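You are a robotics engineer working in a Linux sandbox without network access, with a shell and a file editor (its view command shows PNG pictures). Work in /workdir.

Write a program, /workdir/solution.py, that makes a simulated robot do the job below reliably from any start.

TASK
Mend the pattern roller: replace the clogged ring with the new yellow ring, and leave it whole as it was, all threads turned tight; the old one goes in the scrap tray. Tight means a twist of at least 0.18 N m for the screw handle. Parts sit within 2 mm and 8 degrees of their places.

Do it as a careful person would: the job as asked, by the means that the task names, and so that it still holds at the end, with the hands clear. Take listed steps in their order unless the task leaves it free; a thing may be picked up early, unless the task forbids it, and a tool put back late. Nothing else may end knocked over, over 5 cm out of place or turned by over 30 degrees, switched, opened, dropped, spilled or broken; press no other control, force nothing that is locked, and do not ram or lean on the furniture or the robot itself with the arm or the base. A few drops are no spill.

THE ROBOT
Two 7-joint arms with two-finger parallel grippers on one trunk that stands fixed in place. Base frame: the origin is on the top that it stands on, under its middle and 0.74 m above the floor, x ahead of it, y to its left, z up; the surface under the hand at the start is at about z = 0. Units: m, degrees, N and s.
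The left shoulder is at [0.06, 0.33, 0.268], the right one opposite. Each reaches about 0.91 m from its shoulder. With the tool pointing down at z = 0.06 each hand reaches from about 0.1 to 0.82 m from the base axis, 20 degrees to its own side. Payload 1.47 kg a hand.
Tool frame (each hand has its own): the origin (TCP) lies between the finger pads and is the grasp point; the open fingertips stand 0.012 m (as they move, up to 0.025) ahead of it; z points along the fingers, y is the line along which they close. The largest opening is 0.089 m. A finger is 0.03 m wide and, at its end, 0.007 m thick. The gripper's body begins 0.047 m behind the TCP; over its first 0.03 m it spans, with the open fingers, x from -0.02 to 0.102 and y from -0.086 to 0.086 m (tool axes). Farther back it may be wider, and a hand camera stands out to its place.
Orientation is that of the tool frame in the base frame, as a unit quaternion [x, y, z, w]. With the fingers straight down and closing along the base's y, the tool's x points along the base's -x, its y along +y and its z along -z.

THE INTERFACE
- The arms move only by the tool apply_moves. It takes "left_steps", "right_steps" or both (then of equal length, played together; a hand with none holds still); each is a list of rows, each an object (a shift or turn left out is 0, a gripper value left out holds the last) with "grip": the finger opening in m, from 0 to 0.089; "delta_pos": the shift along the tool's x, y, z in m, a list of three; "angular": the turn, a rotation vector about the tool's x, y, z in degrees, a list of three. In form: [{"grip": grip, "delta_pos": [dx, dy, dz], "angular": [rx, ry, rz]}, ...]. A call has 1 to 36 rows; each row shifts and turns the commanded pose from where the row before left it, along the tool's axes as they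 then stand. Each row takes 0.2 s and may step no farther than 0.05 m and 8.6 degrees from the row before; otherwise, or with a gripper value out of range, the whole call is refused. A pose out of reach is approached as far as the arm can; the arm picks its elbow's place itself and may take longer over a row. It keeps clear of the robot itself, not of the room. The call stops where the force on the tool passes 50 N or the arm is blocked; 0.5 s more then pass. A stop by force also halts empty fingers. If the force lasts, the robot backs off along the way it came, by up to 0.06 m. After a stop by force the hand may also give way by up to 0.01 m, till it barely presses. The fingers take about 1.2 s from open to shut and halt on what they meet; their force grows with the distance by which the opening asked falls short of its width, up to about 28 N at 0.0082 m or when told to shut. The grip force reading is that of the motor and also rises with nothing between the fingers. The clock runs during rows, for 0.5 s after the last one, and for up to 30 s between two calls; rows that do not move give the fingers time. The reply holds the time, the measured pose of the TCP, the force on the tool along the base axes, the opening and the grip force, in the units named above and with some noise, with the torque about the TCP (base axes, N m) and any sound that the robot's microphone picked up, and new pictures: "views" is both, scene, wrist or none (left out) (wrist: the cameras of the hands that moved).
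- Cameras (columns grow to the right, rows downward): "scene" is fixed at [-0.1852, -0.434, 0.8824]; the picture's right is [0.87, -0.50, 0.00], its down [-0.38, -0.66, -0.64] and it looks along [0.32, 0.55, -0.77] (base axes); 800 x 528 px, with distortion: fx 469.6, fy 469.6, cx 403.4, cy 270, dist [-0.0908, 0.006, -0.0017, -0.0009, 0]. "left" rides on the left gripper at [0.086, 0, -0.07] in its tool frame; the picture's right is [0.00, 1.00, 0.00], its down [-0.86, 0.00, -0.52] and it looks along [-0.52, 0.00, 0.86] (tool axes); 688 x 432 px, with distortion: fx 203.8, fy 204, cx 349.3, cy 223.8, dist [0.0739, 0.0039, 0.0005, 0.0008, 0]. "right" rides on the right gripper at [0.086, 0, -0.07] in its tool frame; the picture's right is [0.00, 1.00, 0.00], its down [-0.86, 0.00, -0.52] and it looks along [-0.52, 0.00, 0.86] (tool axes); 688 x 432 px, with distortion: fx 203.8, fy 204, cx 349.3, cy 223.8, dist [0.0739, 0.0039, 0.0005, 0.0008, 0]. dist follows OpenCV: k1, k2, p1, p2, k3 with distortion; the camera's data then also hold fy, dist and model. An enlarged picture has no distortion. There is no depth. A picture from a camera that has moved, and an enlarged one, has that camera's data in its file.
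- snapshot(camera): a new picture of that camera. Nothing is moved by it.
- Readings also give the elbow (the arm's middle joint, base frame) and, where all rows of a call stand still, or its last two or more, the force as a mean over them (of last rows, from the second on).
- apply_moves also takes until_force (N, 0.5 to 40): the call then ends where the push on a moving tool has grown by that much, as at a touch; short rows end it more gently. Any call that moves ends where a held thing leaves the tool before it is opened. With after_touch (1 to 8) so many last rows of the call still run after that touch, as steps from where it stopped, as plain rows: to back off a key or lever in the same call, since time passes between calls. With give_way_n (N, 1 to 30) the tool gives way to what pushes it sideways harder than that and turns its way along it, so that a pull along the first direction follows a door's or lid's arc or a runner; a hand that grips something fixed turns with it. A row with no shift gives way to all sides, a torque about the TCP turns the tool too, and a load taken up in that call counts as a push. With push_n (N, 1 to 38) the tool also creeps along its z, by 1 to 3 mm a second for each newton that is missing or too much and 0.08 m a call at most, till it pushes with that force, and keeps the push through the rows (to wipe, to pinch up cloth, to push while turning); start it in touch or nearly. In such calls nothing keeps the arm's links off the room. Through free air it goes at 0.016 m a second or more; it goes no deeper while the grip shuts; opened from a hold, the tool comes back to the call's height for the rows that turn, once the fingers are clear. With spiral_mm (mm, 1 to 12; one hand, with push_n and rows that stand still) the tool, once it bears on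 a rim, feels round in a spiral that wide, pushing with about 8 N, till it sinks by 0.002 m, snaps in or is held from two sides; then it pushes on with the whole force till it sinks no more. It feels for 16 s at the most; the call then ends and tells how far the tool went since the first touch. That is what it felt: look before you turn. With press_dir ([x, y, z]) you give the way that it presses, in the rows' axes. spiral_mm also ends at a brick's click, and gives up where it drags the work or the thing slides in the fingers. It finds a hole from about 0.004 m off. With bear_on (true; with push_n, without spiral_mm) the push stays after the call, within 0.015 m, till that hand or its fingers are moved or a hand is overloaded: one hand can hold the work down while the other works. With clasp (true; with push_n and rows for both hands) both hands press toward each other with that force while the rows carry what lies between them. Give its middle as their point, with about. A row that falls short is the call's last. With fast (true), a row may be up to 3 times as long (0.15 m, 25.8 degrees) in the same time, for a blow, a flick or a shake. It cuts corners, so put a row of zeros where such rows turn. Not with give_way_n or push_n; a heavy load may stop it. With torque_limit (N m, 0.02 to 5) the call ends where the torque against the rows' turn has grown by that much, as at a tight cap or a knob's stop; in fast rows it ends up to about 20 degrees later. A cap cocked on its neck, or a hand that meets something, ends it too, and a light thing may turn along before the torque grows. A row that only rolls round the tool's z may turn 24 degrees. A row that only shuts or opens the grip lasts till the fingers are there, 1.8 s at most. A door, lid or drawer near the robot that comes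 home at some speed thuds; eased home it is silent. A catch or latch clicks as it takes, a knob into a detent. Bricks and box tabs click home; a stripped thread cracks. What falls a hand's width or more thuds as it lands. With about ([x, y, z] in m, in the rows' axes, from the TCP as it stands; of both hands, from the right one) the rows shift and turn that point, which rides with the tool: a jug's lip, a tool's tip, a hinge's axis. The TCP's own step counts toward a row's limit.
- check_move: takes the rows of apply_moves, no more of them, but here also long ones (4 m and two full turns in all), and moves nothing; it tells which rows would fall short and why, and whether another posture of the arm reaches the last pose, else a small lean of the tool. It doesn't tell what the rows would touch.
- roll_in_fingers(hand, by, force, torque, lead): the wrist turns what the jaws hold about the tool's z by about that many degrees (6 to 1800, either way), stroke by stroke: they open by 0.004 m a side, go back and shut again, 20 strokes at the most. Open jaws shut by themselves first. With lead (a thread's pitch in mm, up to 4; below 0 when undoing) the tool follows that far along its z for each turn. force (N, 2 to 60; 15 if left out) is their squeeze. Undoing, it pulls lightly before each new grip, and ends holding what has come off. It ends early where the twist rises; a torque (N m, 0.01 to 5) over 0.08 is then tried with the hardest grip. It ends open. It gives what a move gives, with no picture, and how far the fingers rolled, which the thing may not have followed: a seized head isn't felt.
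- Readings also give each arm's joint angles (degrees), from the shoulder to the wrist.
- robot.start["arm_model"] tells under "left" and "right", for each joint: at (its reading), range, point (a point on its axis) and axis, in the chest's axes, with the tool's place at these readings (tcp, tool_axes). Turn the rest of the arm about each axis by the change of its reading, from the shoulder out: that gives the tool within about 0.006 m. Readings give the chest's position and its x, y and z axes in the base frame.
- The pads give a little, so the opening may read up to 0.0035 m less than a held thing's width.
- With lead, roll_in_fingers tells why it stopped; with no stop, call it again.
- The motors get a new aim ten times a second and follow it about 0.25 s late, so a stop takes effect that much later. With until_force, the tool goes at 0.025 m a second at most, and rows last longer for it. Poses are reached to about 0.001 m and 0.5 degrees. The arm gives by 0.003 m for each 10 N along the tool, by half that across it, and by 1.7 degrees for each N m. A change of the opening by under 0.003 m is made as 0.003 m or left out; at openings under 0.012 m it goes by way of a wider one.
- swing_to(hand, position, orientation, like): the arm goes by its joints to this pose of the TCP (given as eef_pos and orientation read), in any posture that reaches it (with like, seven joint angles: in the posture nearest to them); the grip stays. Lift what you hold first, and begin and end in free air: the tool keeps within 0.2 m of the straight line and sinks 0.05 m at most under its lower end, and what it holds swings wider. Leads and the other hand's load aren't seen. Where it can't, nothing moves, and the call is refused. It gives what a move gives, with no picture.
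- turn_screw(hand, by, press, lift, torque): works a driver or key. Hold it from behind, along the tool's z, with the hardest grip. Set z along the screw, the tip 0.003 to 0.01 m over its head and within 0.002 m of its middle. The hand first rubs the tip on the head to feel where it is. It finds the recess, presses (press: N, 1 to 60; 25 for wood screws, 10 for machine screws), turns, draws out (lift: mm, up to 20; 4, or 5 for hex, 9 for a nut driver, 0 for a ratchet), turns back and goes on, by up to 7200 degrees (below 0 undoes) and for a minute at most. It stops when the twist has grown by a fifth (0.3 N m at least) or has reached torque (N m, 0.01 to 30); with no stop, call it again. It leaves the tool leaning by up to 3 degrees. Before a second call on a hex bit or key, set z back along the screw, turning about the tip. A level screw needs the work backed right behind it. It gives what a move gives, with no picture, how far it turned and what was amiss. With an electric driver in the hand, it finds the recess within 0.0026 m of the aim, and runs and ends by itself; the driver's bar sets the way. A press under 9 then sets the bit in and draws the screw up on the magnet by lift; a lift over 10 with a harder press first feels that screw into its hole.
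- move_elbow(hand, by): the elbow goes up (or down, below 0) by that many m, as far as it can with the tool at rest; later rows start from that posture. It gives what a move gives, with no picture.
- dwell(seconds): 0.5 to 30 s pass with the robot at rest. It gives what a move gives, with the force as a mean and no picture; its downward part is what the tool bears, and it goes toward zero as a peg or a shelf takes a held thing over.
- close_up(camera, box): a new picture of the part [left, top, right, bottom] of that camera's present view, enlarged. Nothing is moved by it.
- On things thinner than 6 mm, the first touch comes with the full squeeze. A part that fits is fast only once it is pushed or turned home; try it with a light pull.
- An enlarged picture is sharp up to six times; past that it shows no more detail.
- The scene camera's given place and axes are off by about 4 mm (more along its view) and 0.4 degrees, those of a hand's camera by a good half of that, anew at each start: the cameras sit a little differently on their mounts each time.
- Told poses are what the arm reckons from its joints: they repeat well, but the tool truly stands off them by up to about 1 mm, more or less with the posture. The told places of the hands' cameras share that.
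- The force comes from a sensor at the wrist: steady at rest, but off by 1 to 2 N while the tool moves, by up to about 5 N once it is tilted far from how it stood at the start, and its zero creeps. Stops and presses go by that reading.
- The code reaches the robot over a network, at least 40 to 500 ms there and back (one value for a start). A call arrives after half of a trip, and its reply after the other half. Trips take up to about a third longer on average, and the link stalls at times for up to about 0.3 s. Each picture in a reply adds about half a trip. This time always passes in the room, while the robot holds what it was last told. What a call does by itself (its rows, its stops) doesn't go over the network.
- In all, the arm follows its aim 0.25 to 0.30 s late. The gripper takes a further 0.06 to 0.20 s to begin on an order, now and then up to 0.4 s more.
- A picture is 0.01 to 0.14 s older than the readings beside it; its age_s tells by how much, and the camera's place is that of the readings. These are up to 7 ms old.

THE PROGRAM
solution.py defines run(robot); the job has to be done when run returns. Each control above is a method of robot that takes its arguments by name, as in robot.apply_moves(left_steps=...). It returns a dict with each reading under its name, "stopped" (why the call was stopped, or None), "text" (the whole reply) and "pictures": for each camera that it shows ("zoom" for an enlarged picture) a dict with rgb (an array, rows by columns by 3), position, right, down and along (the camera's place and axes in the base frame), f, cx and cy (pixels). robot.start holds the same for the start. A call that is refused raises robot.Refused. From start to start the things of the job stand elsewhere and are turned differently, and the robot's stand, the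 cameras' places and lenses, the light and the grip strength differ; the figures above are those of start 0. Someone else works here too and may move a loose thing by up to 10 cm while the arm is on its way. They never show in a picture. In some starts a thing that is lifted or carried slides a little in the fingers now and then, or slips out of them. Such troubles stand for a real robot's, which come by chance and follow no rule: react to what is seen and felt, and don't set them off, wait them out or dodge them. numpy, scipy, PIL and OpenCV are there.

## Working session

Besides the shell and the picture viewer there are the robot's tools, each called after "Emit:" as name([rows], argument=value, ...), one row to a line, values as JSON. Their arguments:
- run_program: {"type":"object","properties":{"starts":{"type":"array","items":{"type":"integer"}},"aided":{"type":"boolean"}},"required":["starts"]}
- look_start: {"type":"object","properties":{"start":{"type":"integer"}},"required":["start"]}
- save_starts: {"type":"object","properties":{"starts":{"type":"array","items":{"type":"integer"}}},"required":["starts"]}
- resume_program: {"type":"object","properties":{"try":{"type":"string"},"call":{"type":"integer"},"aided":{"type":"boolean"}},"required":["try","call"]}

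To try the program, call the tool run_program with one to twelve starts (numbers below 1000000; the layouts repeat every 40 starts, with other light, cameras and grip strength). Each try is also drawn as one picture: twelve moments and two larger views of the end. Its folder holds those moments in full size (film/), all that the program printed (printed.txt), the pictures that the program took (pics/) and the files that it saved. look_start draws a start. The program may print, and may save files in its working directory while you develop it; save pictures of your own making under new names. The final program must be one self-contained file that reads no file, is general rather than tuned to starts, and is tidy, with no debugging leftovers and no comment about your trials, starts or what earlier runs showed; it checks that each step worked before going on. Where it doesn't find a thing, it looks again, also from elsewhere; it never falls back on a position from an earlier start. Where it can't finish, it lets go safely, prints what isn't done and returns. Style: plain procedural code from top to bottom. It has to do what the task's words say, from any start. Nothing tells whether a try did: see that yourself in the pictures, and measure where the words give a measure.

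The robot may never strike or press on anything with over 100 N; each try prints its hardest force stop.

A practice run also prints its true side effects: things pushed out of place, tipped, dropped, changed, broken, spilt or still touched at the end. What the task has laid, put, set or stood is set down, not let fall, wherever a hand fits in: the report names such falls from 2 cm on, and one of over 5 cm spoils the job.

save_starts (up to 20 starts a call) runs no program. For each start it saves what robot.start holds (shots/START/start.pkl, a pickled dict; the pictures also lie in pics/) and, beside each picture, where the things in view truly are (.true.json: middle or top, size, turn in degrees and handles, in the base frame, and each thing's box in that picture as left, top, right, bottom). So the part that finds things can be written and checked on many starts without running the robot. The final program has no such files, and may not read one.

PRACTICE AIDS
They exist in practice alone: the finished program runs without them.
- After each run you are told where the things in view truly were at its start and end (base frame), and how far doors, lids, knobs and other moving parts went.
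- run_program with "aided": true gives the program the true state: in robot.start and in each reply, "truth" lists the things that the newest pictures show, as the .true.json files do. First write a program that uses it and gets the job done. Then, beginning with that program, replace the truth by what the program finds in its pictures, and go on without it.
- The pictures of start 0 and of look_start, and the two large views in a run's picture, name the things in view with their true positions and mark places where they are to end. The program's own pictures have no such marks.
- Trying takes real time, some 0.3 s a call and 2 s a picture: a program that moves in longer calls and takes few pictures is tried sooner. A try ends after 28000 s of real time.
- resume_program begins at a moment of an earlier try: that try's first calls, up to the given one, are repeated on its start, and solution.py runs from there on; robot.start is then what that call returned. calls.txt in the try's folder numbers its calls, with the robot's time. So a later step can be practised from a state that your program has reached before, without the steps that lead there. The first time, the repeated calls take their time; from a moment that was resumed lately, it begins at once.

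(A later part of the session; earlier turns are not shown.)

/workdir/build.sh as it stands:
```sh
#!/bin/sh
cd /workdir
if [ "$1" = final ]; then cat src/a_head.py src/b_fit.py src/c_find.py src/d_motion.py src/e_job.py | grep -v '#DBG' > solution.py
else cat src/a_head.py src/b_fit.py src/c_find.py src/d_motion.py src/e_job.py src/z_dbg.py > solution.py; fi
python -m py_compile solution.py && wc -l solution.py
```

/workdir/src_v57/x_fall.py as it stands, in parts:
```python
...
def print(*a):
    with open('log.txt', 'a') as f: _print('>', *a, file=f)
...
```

Emit:
run_program(starts=[123,163,132,133,134,135,136,137,138,139,140,141])

```text
start 123: the program ran to its end; ended at 928 s after 618 calls; force stops 0; side effects: none; picture: runs/066_start123/film.png
truly, at the start (base frame, m): green ring middle [0.08, 0.09, 0.071], turned -90.0 degrees; yellow ring middle [0.149, -0.03, 0.009], turned -128.0 degrees; blue ring middle [0.08, 0.09, 0.125], turned -90.0 degrees; red ring middle [0.08, 0.09, 0.152], turned -90.0 degrees; screw handle middle [0.08, 0.09, 0.188], turned -90.0 degrees; clogged ring middle [0.08, 0.09, 0.098], turned -90.0 degrees; scrap top [0.081, -0.144, 0.004], turned 99.0 degrees; pattern roller leaflet middle [0.321, 0.026, 0.133], turned -83.0 degrees
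truly, at the end (base frame, m): green ring middle [0.08, 0.09, 0.071], turned -93.0 degrees; yellow ring middle [0.08, 0.091, 0.098], turned -142.0 degrees; blue ring middle [0.081, 0.09, 0.125], turned -48.0 degrees; red ring middle [0.081, 0.09, 0.152], turned -94.0 degrees; screw handle middle [0.08, 0.09, 0.188], turned -39.0 degrees; clogged ring middle [0.08, -0.144, 0.013], turned -37.0 degrees; scrap top [0.081, -0.144, 0.004], turned 99.0 degrees; pattern roller leaflet middle [0.321, 0.026, 0.133], turned -83.0 degrees; oblong tile middle [0.1, 0.72, 0.006], turned -55.0 degrees; hangtag leaflet middle [0.389, 0.87, 0.133], turned -90.0 degrees; round tile middle [0.02, 0.72, 0.006], turned -90.0 degrees; arched tile middle [0.1, 0.65, 0.006], turned -110.0 degrees; scrap tray middle [0.081, -0.144, 0.011], turned 99.0 degrees; square tile middle [0.02, 0.65, 0.006], turned -65.0 degrees; triangular tile middle [0.102, 0.581, 0.006], turned -70.0 degrees
The handle took 6.2 turns and a twist of 0.37 N m.
The roller is mended: the yellow ring is in, the handle is tight, the clogged ring is in the tray.

start 163: the program ran to its end; ended at 840 s after 529 calls; force stops 0; side effects: none; picture: runs/066_start163/film.png
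truly, at the start (base frame, m): green ring middle [0.08, 0.09, 0.071], turned -90.0 degrees; yellow ring middle [0.149, -0.03, 0.009], turned -127.0 degrees; blue ring middle [0.08, 0.09, 0.125], turned -90.0 degrees; red ring middle [0.08, 0.09, 0.152], turned -90.0 degrees; screw handle middle [0.08, 0.09, 0.188], turned -90.0 degrees; clogged ring middle [0.08, 0.09, 0.098], turned -90.0 degrees; scrap top [0.081, -0.144, 0.004], turned 99.0 degrees; pattern roller leaflet middle [0.321, 0.026, 0.133], turned -83.0 degrees
truly, at the end (base frame, m): green ring middle [0.08, 0.09, 0.071], turned -93.0 degrees; yellow ring middle [0.08, 0.09, 0.098], turned -153.0 degrees; blue ring middle [0.08, 0.09, 0.125], turned -94.0 degrees; red ring middle [0.08, 0.09, 0.152], turned -94.0 degrees; screw handle middle [0.08, 0.09, 0.188], turned 35.0 degrees; clogged ring middle [0.08, -0.143, 0.013], turned 40.0 degrees; scrap top [0.081, -0.144, 0.004], turned 99.0 degrees; pattern roller leaflet middle [0.321, 0.026, 0.133], turned -83.0 degrees; jumbo hangtag middle [0.075, 0.87, 0.017], turned -90.0 degrees; oblong tile middle [0.1, 0.72, 0.006], turned -55.0 degrees; hangtag leaflet middle [0.389, 0.87, 0.133], turned -90.0 degrees; round tile middle [0.02, 0.72, 0.006], turned -90.0 degrees; arched tile middle [0.1, 0.65, 0.006], turned -110.0 degrees; scrap tray middle [0.081, -0.144, 0.011], turned 99.0 degrees; square tile middle [0.02, 0.65, 0.006], turned -65.0 degrees; triangular tile middle [0.102, 0.581, 0.006], turned -70.0 degrees
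SHORT [  0.086  -0.151   0.024 150.     40.   ] [  49.5  -49.6  -17.3  181.1   26.5   64.7 -125.6]
SHORT [  0.086  -0.151   0.024 150.     40.   ] [  49.5  -49.6  -17.3  181.1   26.5   64.7 -125.6]
Looking again: the arm does not reach down there
   at 404.6 [  0.086  -0.151   0.066 150.     40.   ] None
The handle took 6.1 turns and a twist of 0.37 N m.
The roller is mended: the yellow ring is in, the handle is tight, the clogged ring is in the tray.

start 132: the program ran to its end; ended at 907 s after 546 calls; force stops 0; side effects: none; picture: runs/066_start132/film.png
truly, at the start (base frame, m): green ring middle [0.13, 0.14, 0.071], turned -90.0 degrees; yellow ring middle [0.237, -0.062, 0.009], turned -46.0 degrees; blue ring middle [0.13, 0.14, 0.125], turned -90.0 degrees; red ring middle [0.13, 0.14, 0.152], turned -90.0 degrees; screw handle middle [0.13, 0.14, 0.188], turned -90.0 degrees; clogged ring middle [0.13, 0.14, 0.098], turned -90.0 degrees; scrap top [0.08, -0.16, 0.004], turned -90.0 degrees; pattern roller leaflet middle [0.431, 0.086, 0.133], turned -90.0 degrees; triangular tile middle [0.152, 0.631, 0.006], turned -70.0 degrees
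truly, at the end (base frame, m): green ring middle [0.13, 0.14, 0.071], turned -93.0 degrees; yellow ring middle [0.13, 0.141, 0.098], turned -46.0 degrees; blue ring middle [0.13, 0.141, 0.125], turned -95.0 degrees; red ring middle [0.13, 0.141, 0.152], turned -94.0 degrees; screw handle middle [0.13, 0.14, 0.188], turned 8.0 degrees; clogged ring middle [0.079, -0.16, 0.013], turned -18.0 degrees; scrap top [0.08, -0.16, 0.004], turned -90.0 degrees; pattern roller leaflet middle [0.431, 0.086, 0.133], turned -90.0 degrees; round tile middle [0.07, 0.77, 0.006], turned -90.0 degrees; jumbo hangtag middle [0.125, 0.92, 0.017], turned -90.0 degrees; square tile middle [0.07, 0.7, 0.006], turned -65.0 degrees; triangular tile middle [0.152, 0.631, 0.006], turned -70.0 degrees; oval tile middle [0.07, 0.63, 0.006], turned -120.0 degrees; scrap tray middle [0.08, -0.16, 0.011], turned -90.0 degrees; hangtag leaflet middle [0.439, 0.92, 0.133], turned -90.0 degrees
straighten [3.012 0.    0.103]
Looking again: the fingers did not close on the blue ring
   at 517.0 [  0.233   0.041   0.026 120.098   0.   ] None
The handle took 6.2 turns and a twist of 0.34 N m.
The roller is mended: the yellow ring is in, the handle is tight, the clogged ring is in the tray.

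start 133: the program ran to its end; ended at 834 s after 537 calls; force stops 0; side effects: none; picture: runs/066_start133/film.png
truly, at the start (base frame, m): green ring middle [0.18, 0.09, 0.071], turned -90.0 degrees; yellow ring middle [0.29, -0.003, 0.009], turned 81.0 degrees; blue ring middle [0.18, 0.09, 0.125], turned -90.0 degrees; red ring middle [0.18, 0.09, 0.152], turned -90.0 degrees; screw handle middle [0.18, 0.09, 0.188], turned -90.0 degrees; clogged ring middle [0.18, 0.09, 0.098], turned -90.0 degrees; scrap top [0.2, -0.123, 0.004], turned -57.0 degrees; pattern roller leaflet middle [0.45, -0.028, 0.133], turned -89.0 degrees; scrap tray middle [0.2, -0.123, 0.011], turned -57.0 degrees
truly, at the end (base frame, m): green ring middle [0.18, 0.09, 0.071], turned -93.0 degrees; yellow ring middle [0.18, 0.091, 0.098], turned 123.0 degrees; blue ring middle [0.18, 0.09, 0.125], turned -88.0 degrees; red ring middle [0.179, 0.09, 0.152], turned -94.0 degrees; screw handle middle [0.18, 0.09, 0.188], turned 5.0 degrees; clogged ring middle [0.196, -0.125, 0.013], turned -63.0 degrees; scrap top [0.2, -0.123, 0.004], turned -57.0 degrees; oblong tile middle [0.2, 0.72, 0.006], turned -55.0 degrees; pattern roller leaflet middle [0.45, -0.028, 0.133], turned -89.0 degrees; scrap tray middle [0.2, -0.123, 0.011], turned -57.0 degrees; arched tile middle [0.2, 0.65, 0.006], turned -110.0 degrees; oval tile middle [0.12, 0.58, 0.006], turned -120.0 degrees; triangular tile middle [0.202, 0.581, 0.006], turned -70.0 degrees
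Looking again: the yellow ring is no longer where it was
   at 397.5 [ 0.284 -0.016  0.09  90.    40.   ] None
The handle took 6.2 turns and a twist of 0.32 N m.
The roller is mended: the yellow ring is in, the handle is tight, the clogged ring is in the tray.

start 134: the program ran to its end; ended at 907 s after 506 calls; force stops 0; side effects: none; picture: runs/066_start134/film.png
truly, at the start (base frame, m): green ring middle [0.18, 0.09, 0.071], turned -90.0 degrees; yellow ring middle [0.091, -0.133, 0.009], turned -8.0 degrees; blue ring middle [0.18, 0.09, 0.125], turned -90.0 degrees; spacer middle [0.18, 0.09, 0.138], turned -90.0 degrees; red ring middle [0.18, 0.09, 0.152], turned -90.0 degrees; screw handle middle [0.18, 0.09, 0.188], turned -90.0 degrees; clogged ring middle [0.18, 0.09, 0.098], turned -90.0 degrees; scrap top [0.215, -0.162, 0.004], turned 20.0 degrees; pattern roller leaflet middle [0.49, 0.114, 0.133], turned -94.0 degrees; scrap tray middle [0.215, -0.162, 0.011], turned 20.0 degrees; roller spindle middle [0.18, 0.09, 0.091], turned -90.0 degrees
truly, at the end (base frame, m): green ring middle [0.18, 0.09, 0.071], turned -91.0 degrees; yellow ring middle [0.18, 0.09, 0.098], turned -67.0 degrees; spacer middle [0.18, 0.089, 0.111], turned -82.0 degrees; blue ring middle [0.18, 0.09, 0.125], turned -93.0 degrees; spacer middle [0.18, 0.09, 0.138], turned -92.0 degrees; red ring middle [0.18, 0.09, 0.152], turned -89.0 degrees; screw handle middle [0.18, 0.09, 0.188], turned 34.0 degrees; clogged ring middle [0.212, -0.16, 0.013], turned -48.0 degrees; scrap top [0.215, -0.162, 0.004], turned 20.0 degrees; roller spindle middle [0.18, 0.09, 0.091], turned -93.0 degrees; jumbo hangtag middle [0.175, 0.87, 0.017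], turned -90.0 degrees; round tile middle [0.12, 0.72, 0.006], turned -90.0 degrees; oblong tile middle [0.2, 0.72, 0.006], turned -55.0 degrees; pattern roller leaflet middle [0.49, 0.114, 0.133], turned -94.0 degrees; square tile middle [0.12, 0.65, 0.006], turned -65.0 degrees; arched tile middle [0.2, 0.65, 0.006], turned -110.0 degrees
MISSED handle 9.0
SLID handle 0.62 [ 0.073 -0.02  -4.36 ] -0.4 nominal [179.8    90.547 190.711]
MISSED handle 10.2
The handle took 6.1 turns and a twist of 0.37 N m.
The roller is mended: the yellow ring is in, the handle is tight, the clogged ring is in the tray.

start 135: the program ran to its end; ended at 880 s after 514 calls; force stops 0; side effects: none; picture: runs/066_start135/film.png
truly, at the start (base frame, m): green ring middle [0.18, 0.09, 0.071], turned -90.0 degrees; yellow ring middle [0.278, 0.061, 0.009], turned -37.0 degrees; blue ring middle [0.18, 0.09, 0.125], turned -90.0 degrees; red ring middle [0.18, 0.09, 0.152], turned -90.0 degrees; screw handle middle [0.18, 0.09, 0.188], turned -90.0 degrees; clogged ring middle [0.18, 0.09, 0.098], turned -90.0 degrees; scrap top [0.252, -0.095, 0.004], turned 76.0 degrees; pattern roller leaflet middle [0.477, -0.025, 0.133], turned -99.0 degrees; scrap tray middle [0.252, -0.095, 0.011], turned 76.0 degrees
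truly, at the end (base frame, m): green ring middle [0.18, 0.09, 0.071], turned -93.0 degrees; yellow ring middle [0.18, 0.09, 0.098], turned -36.0 degrees; blue ring middle [0.18, 0.09, 0.125], turned -92.0 degrees; red ring middle [0.18, 0.091, 0.152], turned -94.0 degrees; screw handle middle [0.18, 0.09, 0.188], turned 10.0 degrees; clogged ring middle [0.249, -0.094, 0.013], turned -93.0 degrees; scrap top [0.252, -0.095, 0.004], turned 76.0 degrees; jumbo hangtag middle [0.175, 0.87, 0.017], turned -90.0 degrees; round tile middle [0.12, 0.72, 0.006], turned -90.0 degrees; oblong tile middle [0.2, 0.72, 0.006], turned -55.0 degrees; scrap tray middle [0.252, -0.095, 0.011], turned 76.0 degrees; square tile middle [0.12, 0.65, 0.006], turned -65.0 degrees; arched tile middle [0.2, 0.65, 0.006], turned -110.0 degrees; pattern roller leaflet middle [0.477, -0.025, 0.133], turned -99.0 degrees; oval tile middle [0.12, 0.58, 0.006], turned -120.0 degrees; triangular tile middle [0.202, 0.581, 0.006], turned -70.0 degrees
The handle took 6.2 turns and a twist of 0.34 N m.
The roller is mended: the yellow ring is in, the handle is tight, the clogged ring is in the tray.

start 136: the program ran to its end; ended at 895 s after 514 calls; force stops 0; side effects: none; picture: runs/066_start136/film.png
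truly, at the start (base frame, m): green ring middle [0.13, 0.14, 0.071], turned -90.0 degrees; spacer middle [0.13, 0.14, 0.084], turned -90.0 degrees; yellow ring middle [0.162, 0.0, 0.009], turned 121.0 degrees; spacer middle [0.13, 0.14, 0.111], turned -90.0 degrees; blue ring middle [0.13, 0.14, 0.125], turned -90.0 degrees; spacer middle [0.13, 0.14, 0.138], turned -90.0 degrees; red ring middle [0.13, 0.14, 0.152], turned -90.0 degrees; screw handle middle [0.13, 0.14, 0.188], turned -90.0 degrees; clogged ring middle [0.13, 0.14, 0.098], turned -90.0 degrees; pattern roller leaflet middle [0.37, 0.068, 0.133], turned -96.0 degrees; roller spindle middle [0.13, 0.14, 0.091], turned -90.0 degrees
truly, at the end (base frame, m): green ring middle [0.13, 0.14, 0.071], turned -93.0 degrees; spacer middle [0.13, 0.14, 0.084], turned -93.0 degrees; yellow ring middle [0.13, 0.14, 0.098], turned 87.0 degrees; spacer middle [0.129, 0.14, 0.111], turned -91.0 degrees; blue ring middle [0.129, 0.14, 0.125], turned -92.0 degrees; spacer middle [0.13, 0.14, 0.138], turned -90.0 degrees; red ring middle [0.13, 0.139, 0.152], turned -87.0 degrees; screw handle middle [0.13, 0.14, 0.188], turned 38.0 degrees; clogged ring middle [0.078, -0.162, 0.013], turned 12.0 degrees; scrap top [0.08, -0.16, 0.004], turned -90.0 degrees; roller spindle middle [0.13, 0.14, 0.091], turned -93.0 degrees; pattern roller leaflet middle [0.37, 0.068, 0.133], turned -96.0 degrees; oblong tile middle [0.15, 0.77, 0.006], turned -55.0 degrees; round tile middle [0.07, 0.77, 0.006], turned -90.0 degrees; arched tile middle [0.15, 0.7, 0.006], turned -110.0 degrees; jumbo hangtag middle [0.125, 0.92, 0.017], turned -90.0 degrees
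Looking again: the yellow ring is no longer where it was
   at 437.1 [  0.16   -0.008   0.09  105.     40.   ] None
The handle took 6.1 turns and a twist of 0.33 N m.
The roller is mended: the yellow ring is in, the handle is tight, the clogged ring is in the tray.

start 137: the program ran to its end; ended at 926 s after 496 calls; force stops 0; side effects: none; picture: runs/066_start137/film.png
truly, at the start (base frame, m): green ring middle [0.13, 0.14, 0.071], turned -90.0 degrees; yellow ring middle [0.125, 0.017, 0.009], turned 62.0 degrees; blue ring middle [0.13, 0.14, 0.125], turned -90.0 degrees; red ring middle [0.13, 0.14, 0.152], turned -90.0 degrees; screw handle middle [0.13, 0.14, 0.188], turned -90.0 degrees; clogged ring middle [0.13, 0.14, 0.098], turned -90.0 degrees; scrap top [0.08, -0.16, 0.004], turned -90.0 degrees; pattern roller leaflet middle [0.376, 0.108, 0.133], turned -90.0 degrees
truly, at the end (base frame, m): green ring middle [0.13, 0.14, 0.071], turned -92.0 degrees; yellow ring middle [0.13, 0.14, 0.098], turned 32.0 degrees; blue ring middle [0.13, 0.14, 0.125], turned -92.0 degrees; red ring middle [0.13, 0.141, 0.152], turned -91.0 degrees; screw handle middle [0.13, 0.14, 0.188], turned 36.0 degrees; clogged ring middle [0.079, -0.16, 0.013], turned -32.0 degrees; scrap top [0.08, -0.16, 0.004], turned -90.0 degrees; pattern roller leaflet middle [0.376, 0.108, 0.133], turned -90.0 degrees; oblong tile middle [0.15, 0.77, 0.006], turned -55.0 degrees; arched tile middle [0.15, 0.7, 0.006], turned -110.0 degrees; jumbo hangtag middle [0.125, 0.92, 0.017], turned -90.0 degrees; triangular tile middle [0.152, 0.631, 0.006], turned -70.0 degrees; scrap tray middle [0.08, -0.16, 0.011], turned -90.0 degrees; hangtag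 leaflet middle [0.439, 0.92, 0.133], turned -90.0 degrees
The handle took 6.1 turns and a twist of 0.36 N m.
The roller is mended: the yellow ring is in, the handle is tight, the clogged ring is in the tray.

start 138: the program ran to its end; ended at 933 s after 526 calls; force stops 0; side effects: none; picture: runs/066_start138/film.png
truly, at the start (base frame, m): green ring middle [0.18, 0.09, 0.071], turned -90.0 degrees; yellow ring middle [0.011, 0.101, 0.009], turned 66.0 degrees; blue ring middle [0.18, 0.09, 0.125], turned -90.0 degrees; red ring middle [0.18, 0.09, 0.152], turned -90.0 degrees; screw handle middle [0.18, 0.09, 0.188], turned -90.0 degrees; clogged ring middle [0.18, 0.09, 0.098], turned -90.0 degrees; scrap top [0.209, -0.021, 0.004], turned 9.0 degrees; pattern roller leaflet middle [0.466, 0.022, 0.133], turned -91.0 degrees; triangular tile middle [0.202, 0.581, 0.006], turned -70.0 degrees; arched tile middle [0.2, 0.65, 0.006], turned -110.0 degrees
truly, at the end (base frame, m): green ring middle [0.18, 0.09, 0.071], turned -93.0 degrees; yellow ring middle [0.18, 0.09, 0.098], turned 105.0 degrees; blue ring middle [0.179, 0.09, 0.125], turned -94.0 degrees; red ring middle [0.18, 0.09, 0.152], turned -95.0 degrees; screw handle middle [0.18, 0.09, 0.188], turned 6.0 degrees; clogged ring middle [0.208, -0.021, 0.013], turned -65.0 degrees; scrap top [0.209, -0.021, 0.004], turned 8.0 degrees; scrap tray middle [0.209, -0.021, 0.011], turned 8.0 degrees; jumbo hangtag middle [0.175, 0.87, 0.017], turned -90.0 degrees; round tile middle [0.12, 0.72, 0.006], turned -90.0 degrees; pattern roller leaflet middle [0.466, 0.022, 0.133], turned -91.0 degrees; oblong tile middle [0.2, 0.72, 0.006], turned -55.0 degrees; square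 tile middle [0.12, 0.65, 0.006], turned -65.0 degrees; arched tile middle [0.2, 0.65, 0.006], turned -110.0 degrees; oval tile middle [0.12, 0.58, 0.006], turned -120.0 degrees; triangular tile middle [0.202, 0.581, 0.006], turned -70.0 degrees
The handle took 6.2 turns and a twist of 0.36 N m.
The roller is mended: the yellow ring is in, the handle is tight, the clogged ring is in the tray.

start 139: the program ran to its end; ended at 944 s after 533 calls; force stops 0; side effects: none; picture: runs/066_start139/film.png
truly, at the start (base frame, m): green ring middle [0.13, 0.09, 0.071], turned -90.0 degrees; yellow ring middle [0.224, 0.155, 0.009], turned -106.0 degrees; blue ring middle [0.13, 0.09, 0.125], turned -90.0 degrees; spacer middle [0.13, 0.09, 0.138], turned -90.0 degrees; red ring middle [0.13, 0.09, 0.152], turned -90.0 degrees; screw handle middle [0.13, 0.09, 0.188], turned -90.0 degrees; clogged ring middle [0.13, 0.09, 0.098], turned -90.0 degrees; pattern roller leaflet middle [0.416, 0.135, 0.133], turned -82.0 degrees; roller spindle middle [0.13, 0.09, 0.091], turned -90.0 degrees; triangular tile middle [0.152, 0.581, 0.006], turned -70.0 degrees
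truly, at the end (base frame, m): green ring middle [0.13, 0.09, 0.071], turned -93.0 degrees; spacer middle [0.13, 0.09, 0.084], turned -93.0 degrees; yellow ring middle [0.13, 0.091, 0.098], turned -121.0 degrees; blue ring middle [0.13, 0.09, 0.125], turned -93.0 degrees; spacer middle [0.131, 0.09, 0.138], turned -93.0 degrees; red ring middle [0.131, 0.09, 0.152], turned -17.0 degrees; screw handle middle [0.13, 0.09, 0.188], turned 11.0 degrees; clogged ring middle [0.14, -0.176, 0.013], turned -32.0 degrees; scrap top [0.141, -0.175, 0.004], turned -107.0 degrees; roller spindle middle [0.13, 0.09, 0.091], turned -93.0 degrees; pattern roller leaflet middle [0.416, 0.135, 0.133], turned -82.0 degrees; jumbo hangtag middle [0.125, 0.87, 0.017], turned -90.0 degrees; oblong tile middle [0.15, 0.72, 0.006], turned -55.0 degrees; round tile middle [0.07, 0.72, 0.006], turned -90.0 degrees; arched tile middle [0.15, 0.65, 0.006], turned -110.0 degrees; square tile middle [0.07, 0.65, 0.006], turned -65.0 degrees
Looking again: the red ring is no longer where it was
   at 623.2 [  0.152  -0.024   0.086 209.656   0.   ] None
The handle took 6.1 turns and a twist of 0.33 N m.
The roller is mended: the yellow ring is in, the handle is tight, the clogged ring is in the tray.

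start 140: the program ran to its end; ended at 940 s after 504 calls; force stops 0; side effects: none; picture: runs/066_start140/film.png
truly, at the start (base frame, m): green ring middle [0.18, 0.09, 0.071], turned -90.0 degrees; spacer middle [0.18, 0.09, 0.084], turned -90.0 degrees; yellow ring middle [0.293, 0.048, 0.009], turned 39.0 degrees; spacer middle [0.18, 0.09, 0.111], turned -90.0 degrees; blue ring middle [0.18, 0.09, 0.125], turned -90.0 degrees; spacer middle [0.18, 0.09, 0.138], turned -90.0 degrees; red ring middle [0.18, 0.09, 0.152], turned -90.0 degrees; screw handle middle [0.18, 0.09, 0.188], turned -90.0 degrees; clogged ring middle [0.18, 0.09, 0.098], turned -90.0 degrees; scrap top [0.196, -0.134, 0.004], turned 54.0 degrees; pattern roller leaflet middle [0.464, 0.079, 0.133], turned -96.0 degrees; roller spindle middle [0.18, 0.09, 0.091], turned -90.0 degrees; scrap tray middle [0.196, -0.134, 0.011], turned 54.0 degrees
truly, at the end (base frame, m): green ring middle [0.18, 0.09, 0.071], turned -93.0 degrees; spacer middle [0.18, 0.09, 0.084], turned -93.0 degrees; yellow ring middle [0.18, 0.09, 0.098], turned 54.0 degrees; spacer middle [0.18, 0.089, 0.111], turned -81.0 degrees; blue ring middle [0.18, 0.09, 0.125], turned -93.0 degrees; spacer middle [0.18, 0.09, 0.138], turned -80.0 degrees; red ring middle [0.181, 0.09, 0.152], turned -94.0 degrees; screw handle middle [0.18, 0.09, 0.188], turned 11.0 degrees; clogged ring middle [0.196, -0.131, 0.013], turned -62.0 degrees; scrap top [0.196, -0.134, 0.004], turned 54.0 degrees; roller spindle middle [0.18, 0.09, 0.091], turned -93.0 degrees; pattern roller leaflet middle [0.464, 0.079, 0.133], turned -96.0 degrees; jumbo hangtag middle [0.175, 0.87, 0.017], turned -90.0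 degrees; round tile middle [0.12, 0.72, 0.006], turned -90.0 degrees; oblong tile middle [0.2, 0.72, 0.006], turned -55.0 degrees; square tile middle [0.12, 0.65, 0.006], turned -65.0 degrees
The handle took 6.2 turns and a twist of 0.42 N m.
The roller is mended: the yellow ring is in, the handle is tight, the clogged ring is in the tray.

start 141: the program ran to its end; ended at 1008 s after 544 calls; force stops 0; side effects: none; picture: runs/066_start141/film.png
truly, at the start (base frame, m): green ring middle [0.18, 0.09, 0.071], turned -90.0 degrees; yellow ring middle [0.06, 0.115, 0.009], turned 105.0 degrees; blue ring middle [0.18, 0.09, 0.125], turned -90.0 degrees; red ring middle [0.18, 0.09, 0.152], turned -90.0 degrees; screw handle middle [0.18, 0.09, 0.188], turned -90.0 degrees; clogged ring middle [0.18, 0.09, 0.098], turned -90.0 degrees; scrap top [0.202, -0.155, 0.004], turned 102.0 degrees; pattern roller leaflet middle [0.484, 0.089, 0.133], turned -94.0 degrees; roller spindle middle [0.18, 0.09, 0.091], turned -90.0 degrees; scrap tray middle [0.202, -0.155, 0.011], turned 102.0 degrees
truly, at the end (base frame, m): green ring middle [0.18, 0.09, 0.071], turned -93.0 degrees; yellow ring middle [0.18, 0.09, 0.098], turned 116.0 degrees; blue ring middle [0.18, 0.09, 0.125], turned -117.0 degrees; red ring middle [0.18, 0.09, 0.152], turned -94.0 degrees; screw handle middle [0.18, 0.09, 0.188], turned 7.0 degrees; clogged ring middle [0.199, -0.154, 0.013], turned -47.0 degrees; scrap top [0.202, -0.155, 0.004], turned 102.0 degrees; roller spindle middle [0.18, 0.09, 0.091], turned -93.0 degrees; jumbo hangtag middle [0.175, 0.87, 0.017], turned -90.0 degrees; round tile middle [0.12, 0.72, 0.006], turned -90.0 degrees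; oblong tile middle [0.2, 0.72, 0.006], turned -55.0 degrees; pattern roller leaflet middle [0.484, 0.089, 0.133], turned -94.0 degrees; square tile middle [0.12, 0.65, 0.006], turned -65.0 degrees; arched tile middle [0.2, 0.65, 0.006], turned -110.0 degrees; scrap tray middle [0.202, -0.155, 0.011], turned 102.0 degrees; oval tile middle [0.12, 0.58, 0.006], turned -120.0 degrees
Looking again: the fingers did not close on the blue ring
   at 575.6 [  0.217  -0.025   0.026 180.458   0.   ] None
The handle took 6.2 turns and a twist of 0.32 N m.
The roller is mended: the yellow ring is in, the handle is tight, the clogged ring is in the tray.
```

```bash
cd /workdir && grep -h "load handle\|threaded handle\|MISSED\|SLID" runs/066_start134/log.txt | cut -c1-140; for r in 051 056 066; do echo $r; grep -h "threaded handle" runs/${r}_*/log.txt | awk '{printf "%s ", $5}'; echo; done
```

```text
252s #126 load handle 0.53 [-0.821 -1.17   0.721] 1.2 ac 0 al 0 nominal [280.607  24.105  69.699] yaw 180.0
667s #379 load handle 0.56 [ 0.585 -0.845  0.78 ] 0.0 ac 0 al 0 nominal [179.691  92.261 226.898] yaw 150.0
678s #385 threaded handle 9.0 [0.37 1.   0.9 ]
678s #385 MISSED handle 9.0
682s #389 load handle 0.62 [ 0.275 -0.52  -4.289] -0.4 ac 0 al 0 nominal [179.8    90.547 190.711] yaw 150.204
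682s #389 SLID handle 0.62 [ 0.073 -0.02  -4.36 ] -0.4 nominal [179.8    90.547 190.711]
693s #395 threaded handle 10.2 [0.6  1.27 0.57]
693s #395 MISSED handle 10.2
697s #399 load handle 0.55 [ 0.14  -0.975 -0.13 ] -0.3 ac 0 al 0 nominal [178.164  91.473 191.852] yaw 150.093
708s #405 threaded handle 4.4 [0.53 0.93 0.43]
051
5.0 5.1 4.1 4.7 4.2 4.3 3.9 4.5 9.6 10.1 9.5 4.4 3.6 4.7 5.2 
056
4.3 4.8 3.7 4.2 4.7 4.2 3.5 4.6 4.8 5.1 4.3 4.7 
066
4.4 3.9 4.4 9.0 10.2 4.4 5.5 4.5 4.8 4.2 4.8 4.8 3.6 4.6 
```

```bash
cd /workdir && ./build.sh final && cmp solution.py final_f.py && python3 -c "
import ast,re
s=open('solution.py').read(); t=ast.parse(s)
names=[n.name for n in t.body if isinstance(n,ast.FunctionDef)]+[x.id for n in t.body if isinstance(n,ast.Assign) for x in n.targets if isinstance(x,ast.Name)]
print('unused:',[n for n in names if len(re.findall(r'\b'+n+r'\b',s))<2]); print(max(map(len,s.splitlines())))
"; grep -n "#" solution.py | grep -v "# -----" | cut -c1-170
```

```text
1507 solution.py
unused: ['run']
133
18:# The parts: form, colour, outer radius, height, width in the jaws, height of the foot on the spindle.
28:# How a loose part rests: its roll about its own axis and that axis's lean. A fallen handle lies on a flat or on a chamfer.
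33:THREAD_LENGTH = 0.007   # how far above its seat the loose handle rests
34:TIGHT = 0.31            # N m: the 0.18 asked for, with a margin for the sensor
35:SAG = 0.036             # how far the handle may slide down in the fingers and still hang there
36:PALM = 0.047            # from the TCP back to the gripper's body
37:CLEAR = 0.3             # the share of a form's edges that a picture must show
38:DEEP_TILT = 40          # keeps the palm off the spindle's tip at the lowest ring
40:WALL = 0.48             # how far ahead the hand may go
41:ROOMY = 0.002           # the gap that a grasp leaves between the generous outlines of the hand and the room
42:NARROW = -0.012         # how far these may overlap where nothing else is left; the hand then feels its way
46:# The part of the table that is searched, as a grid of points.
907:    face_on = name != 'handle' and abs(sight[0] / sight[2]) < 0.35     # a disc seen so does not show its lean
918:        job['tilt'] += lean * (abs(lean) > 15)     # the hand then stands it upright
920:    # The picture is sure across the line of sight and unsure along it; a part slides down far sooner than sideways.
1157:        # Good only for moving the fallen handle: end to end, or across the shaft from the collar's side.
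```

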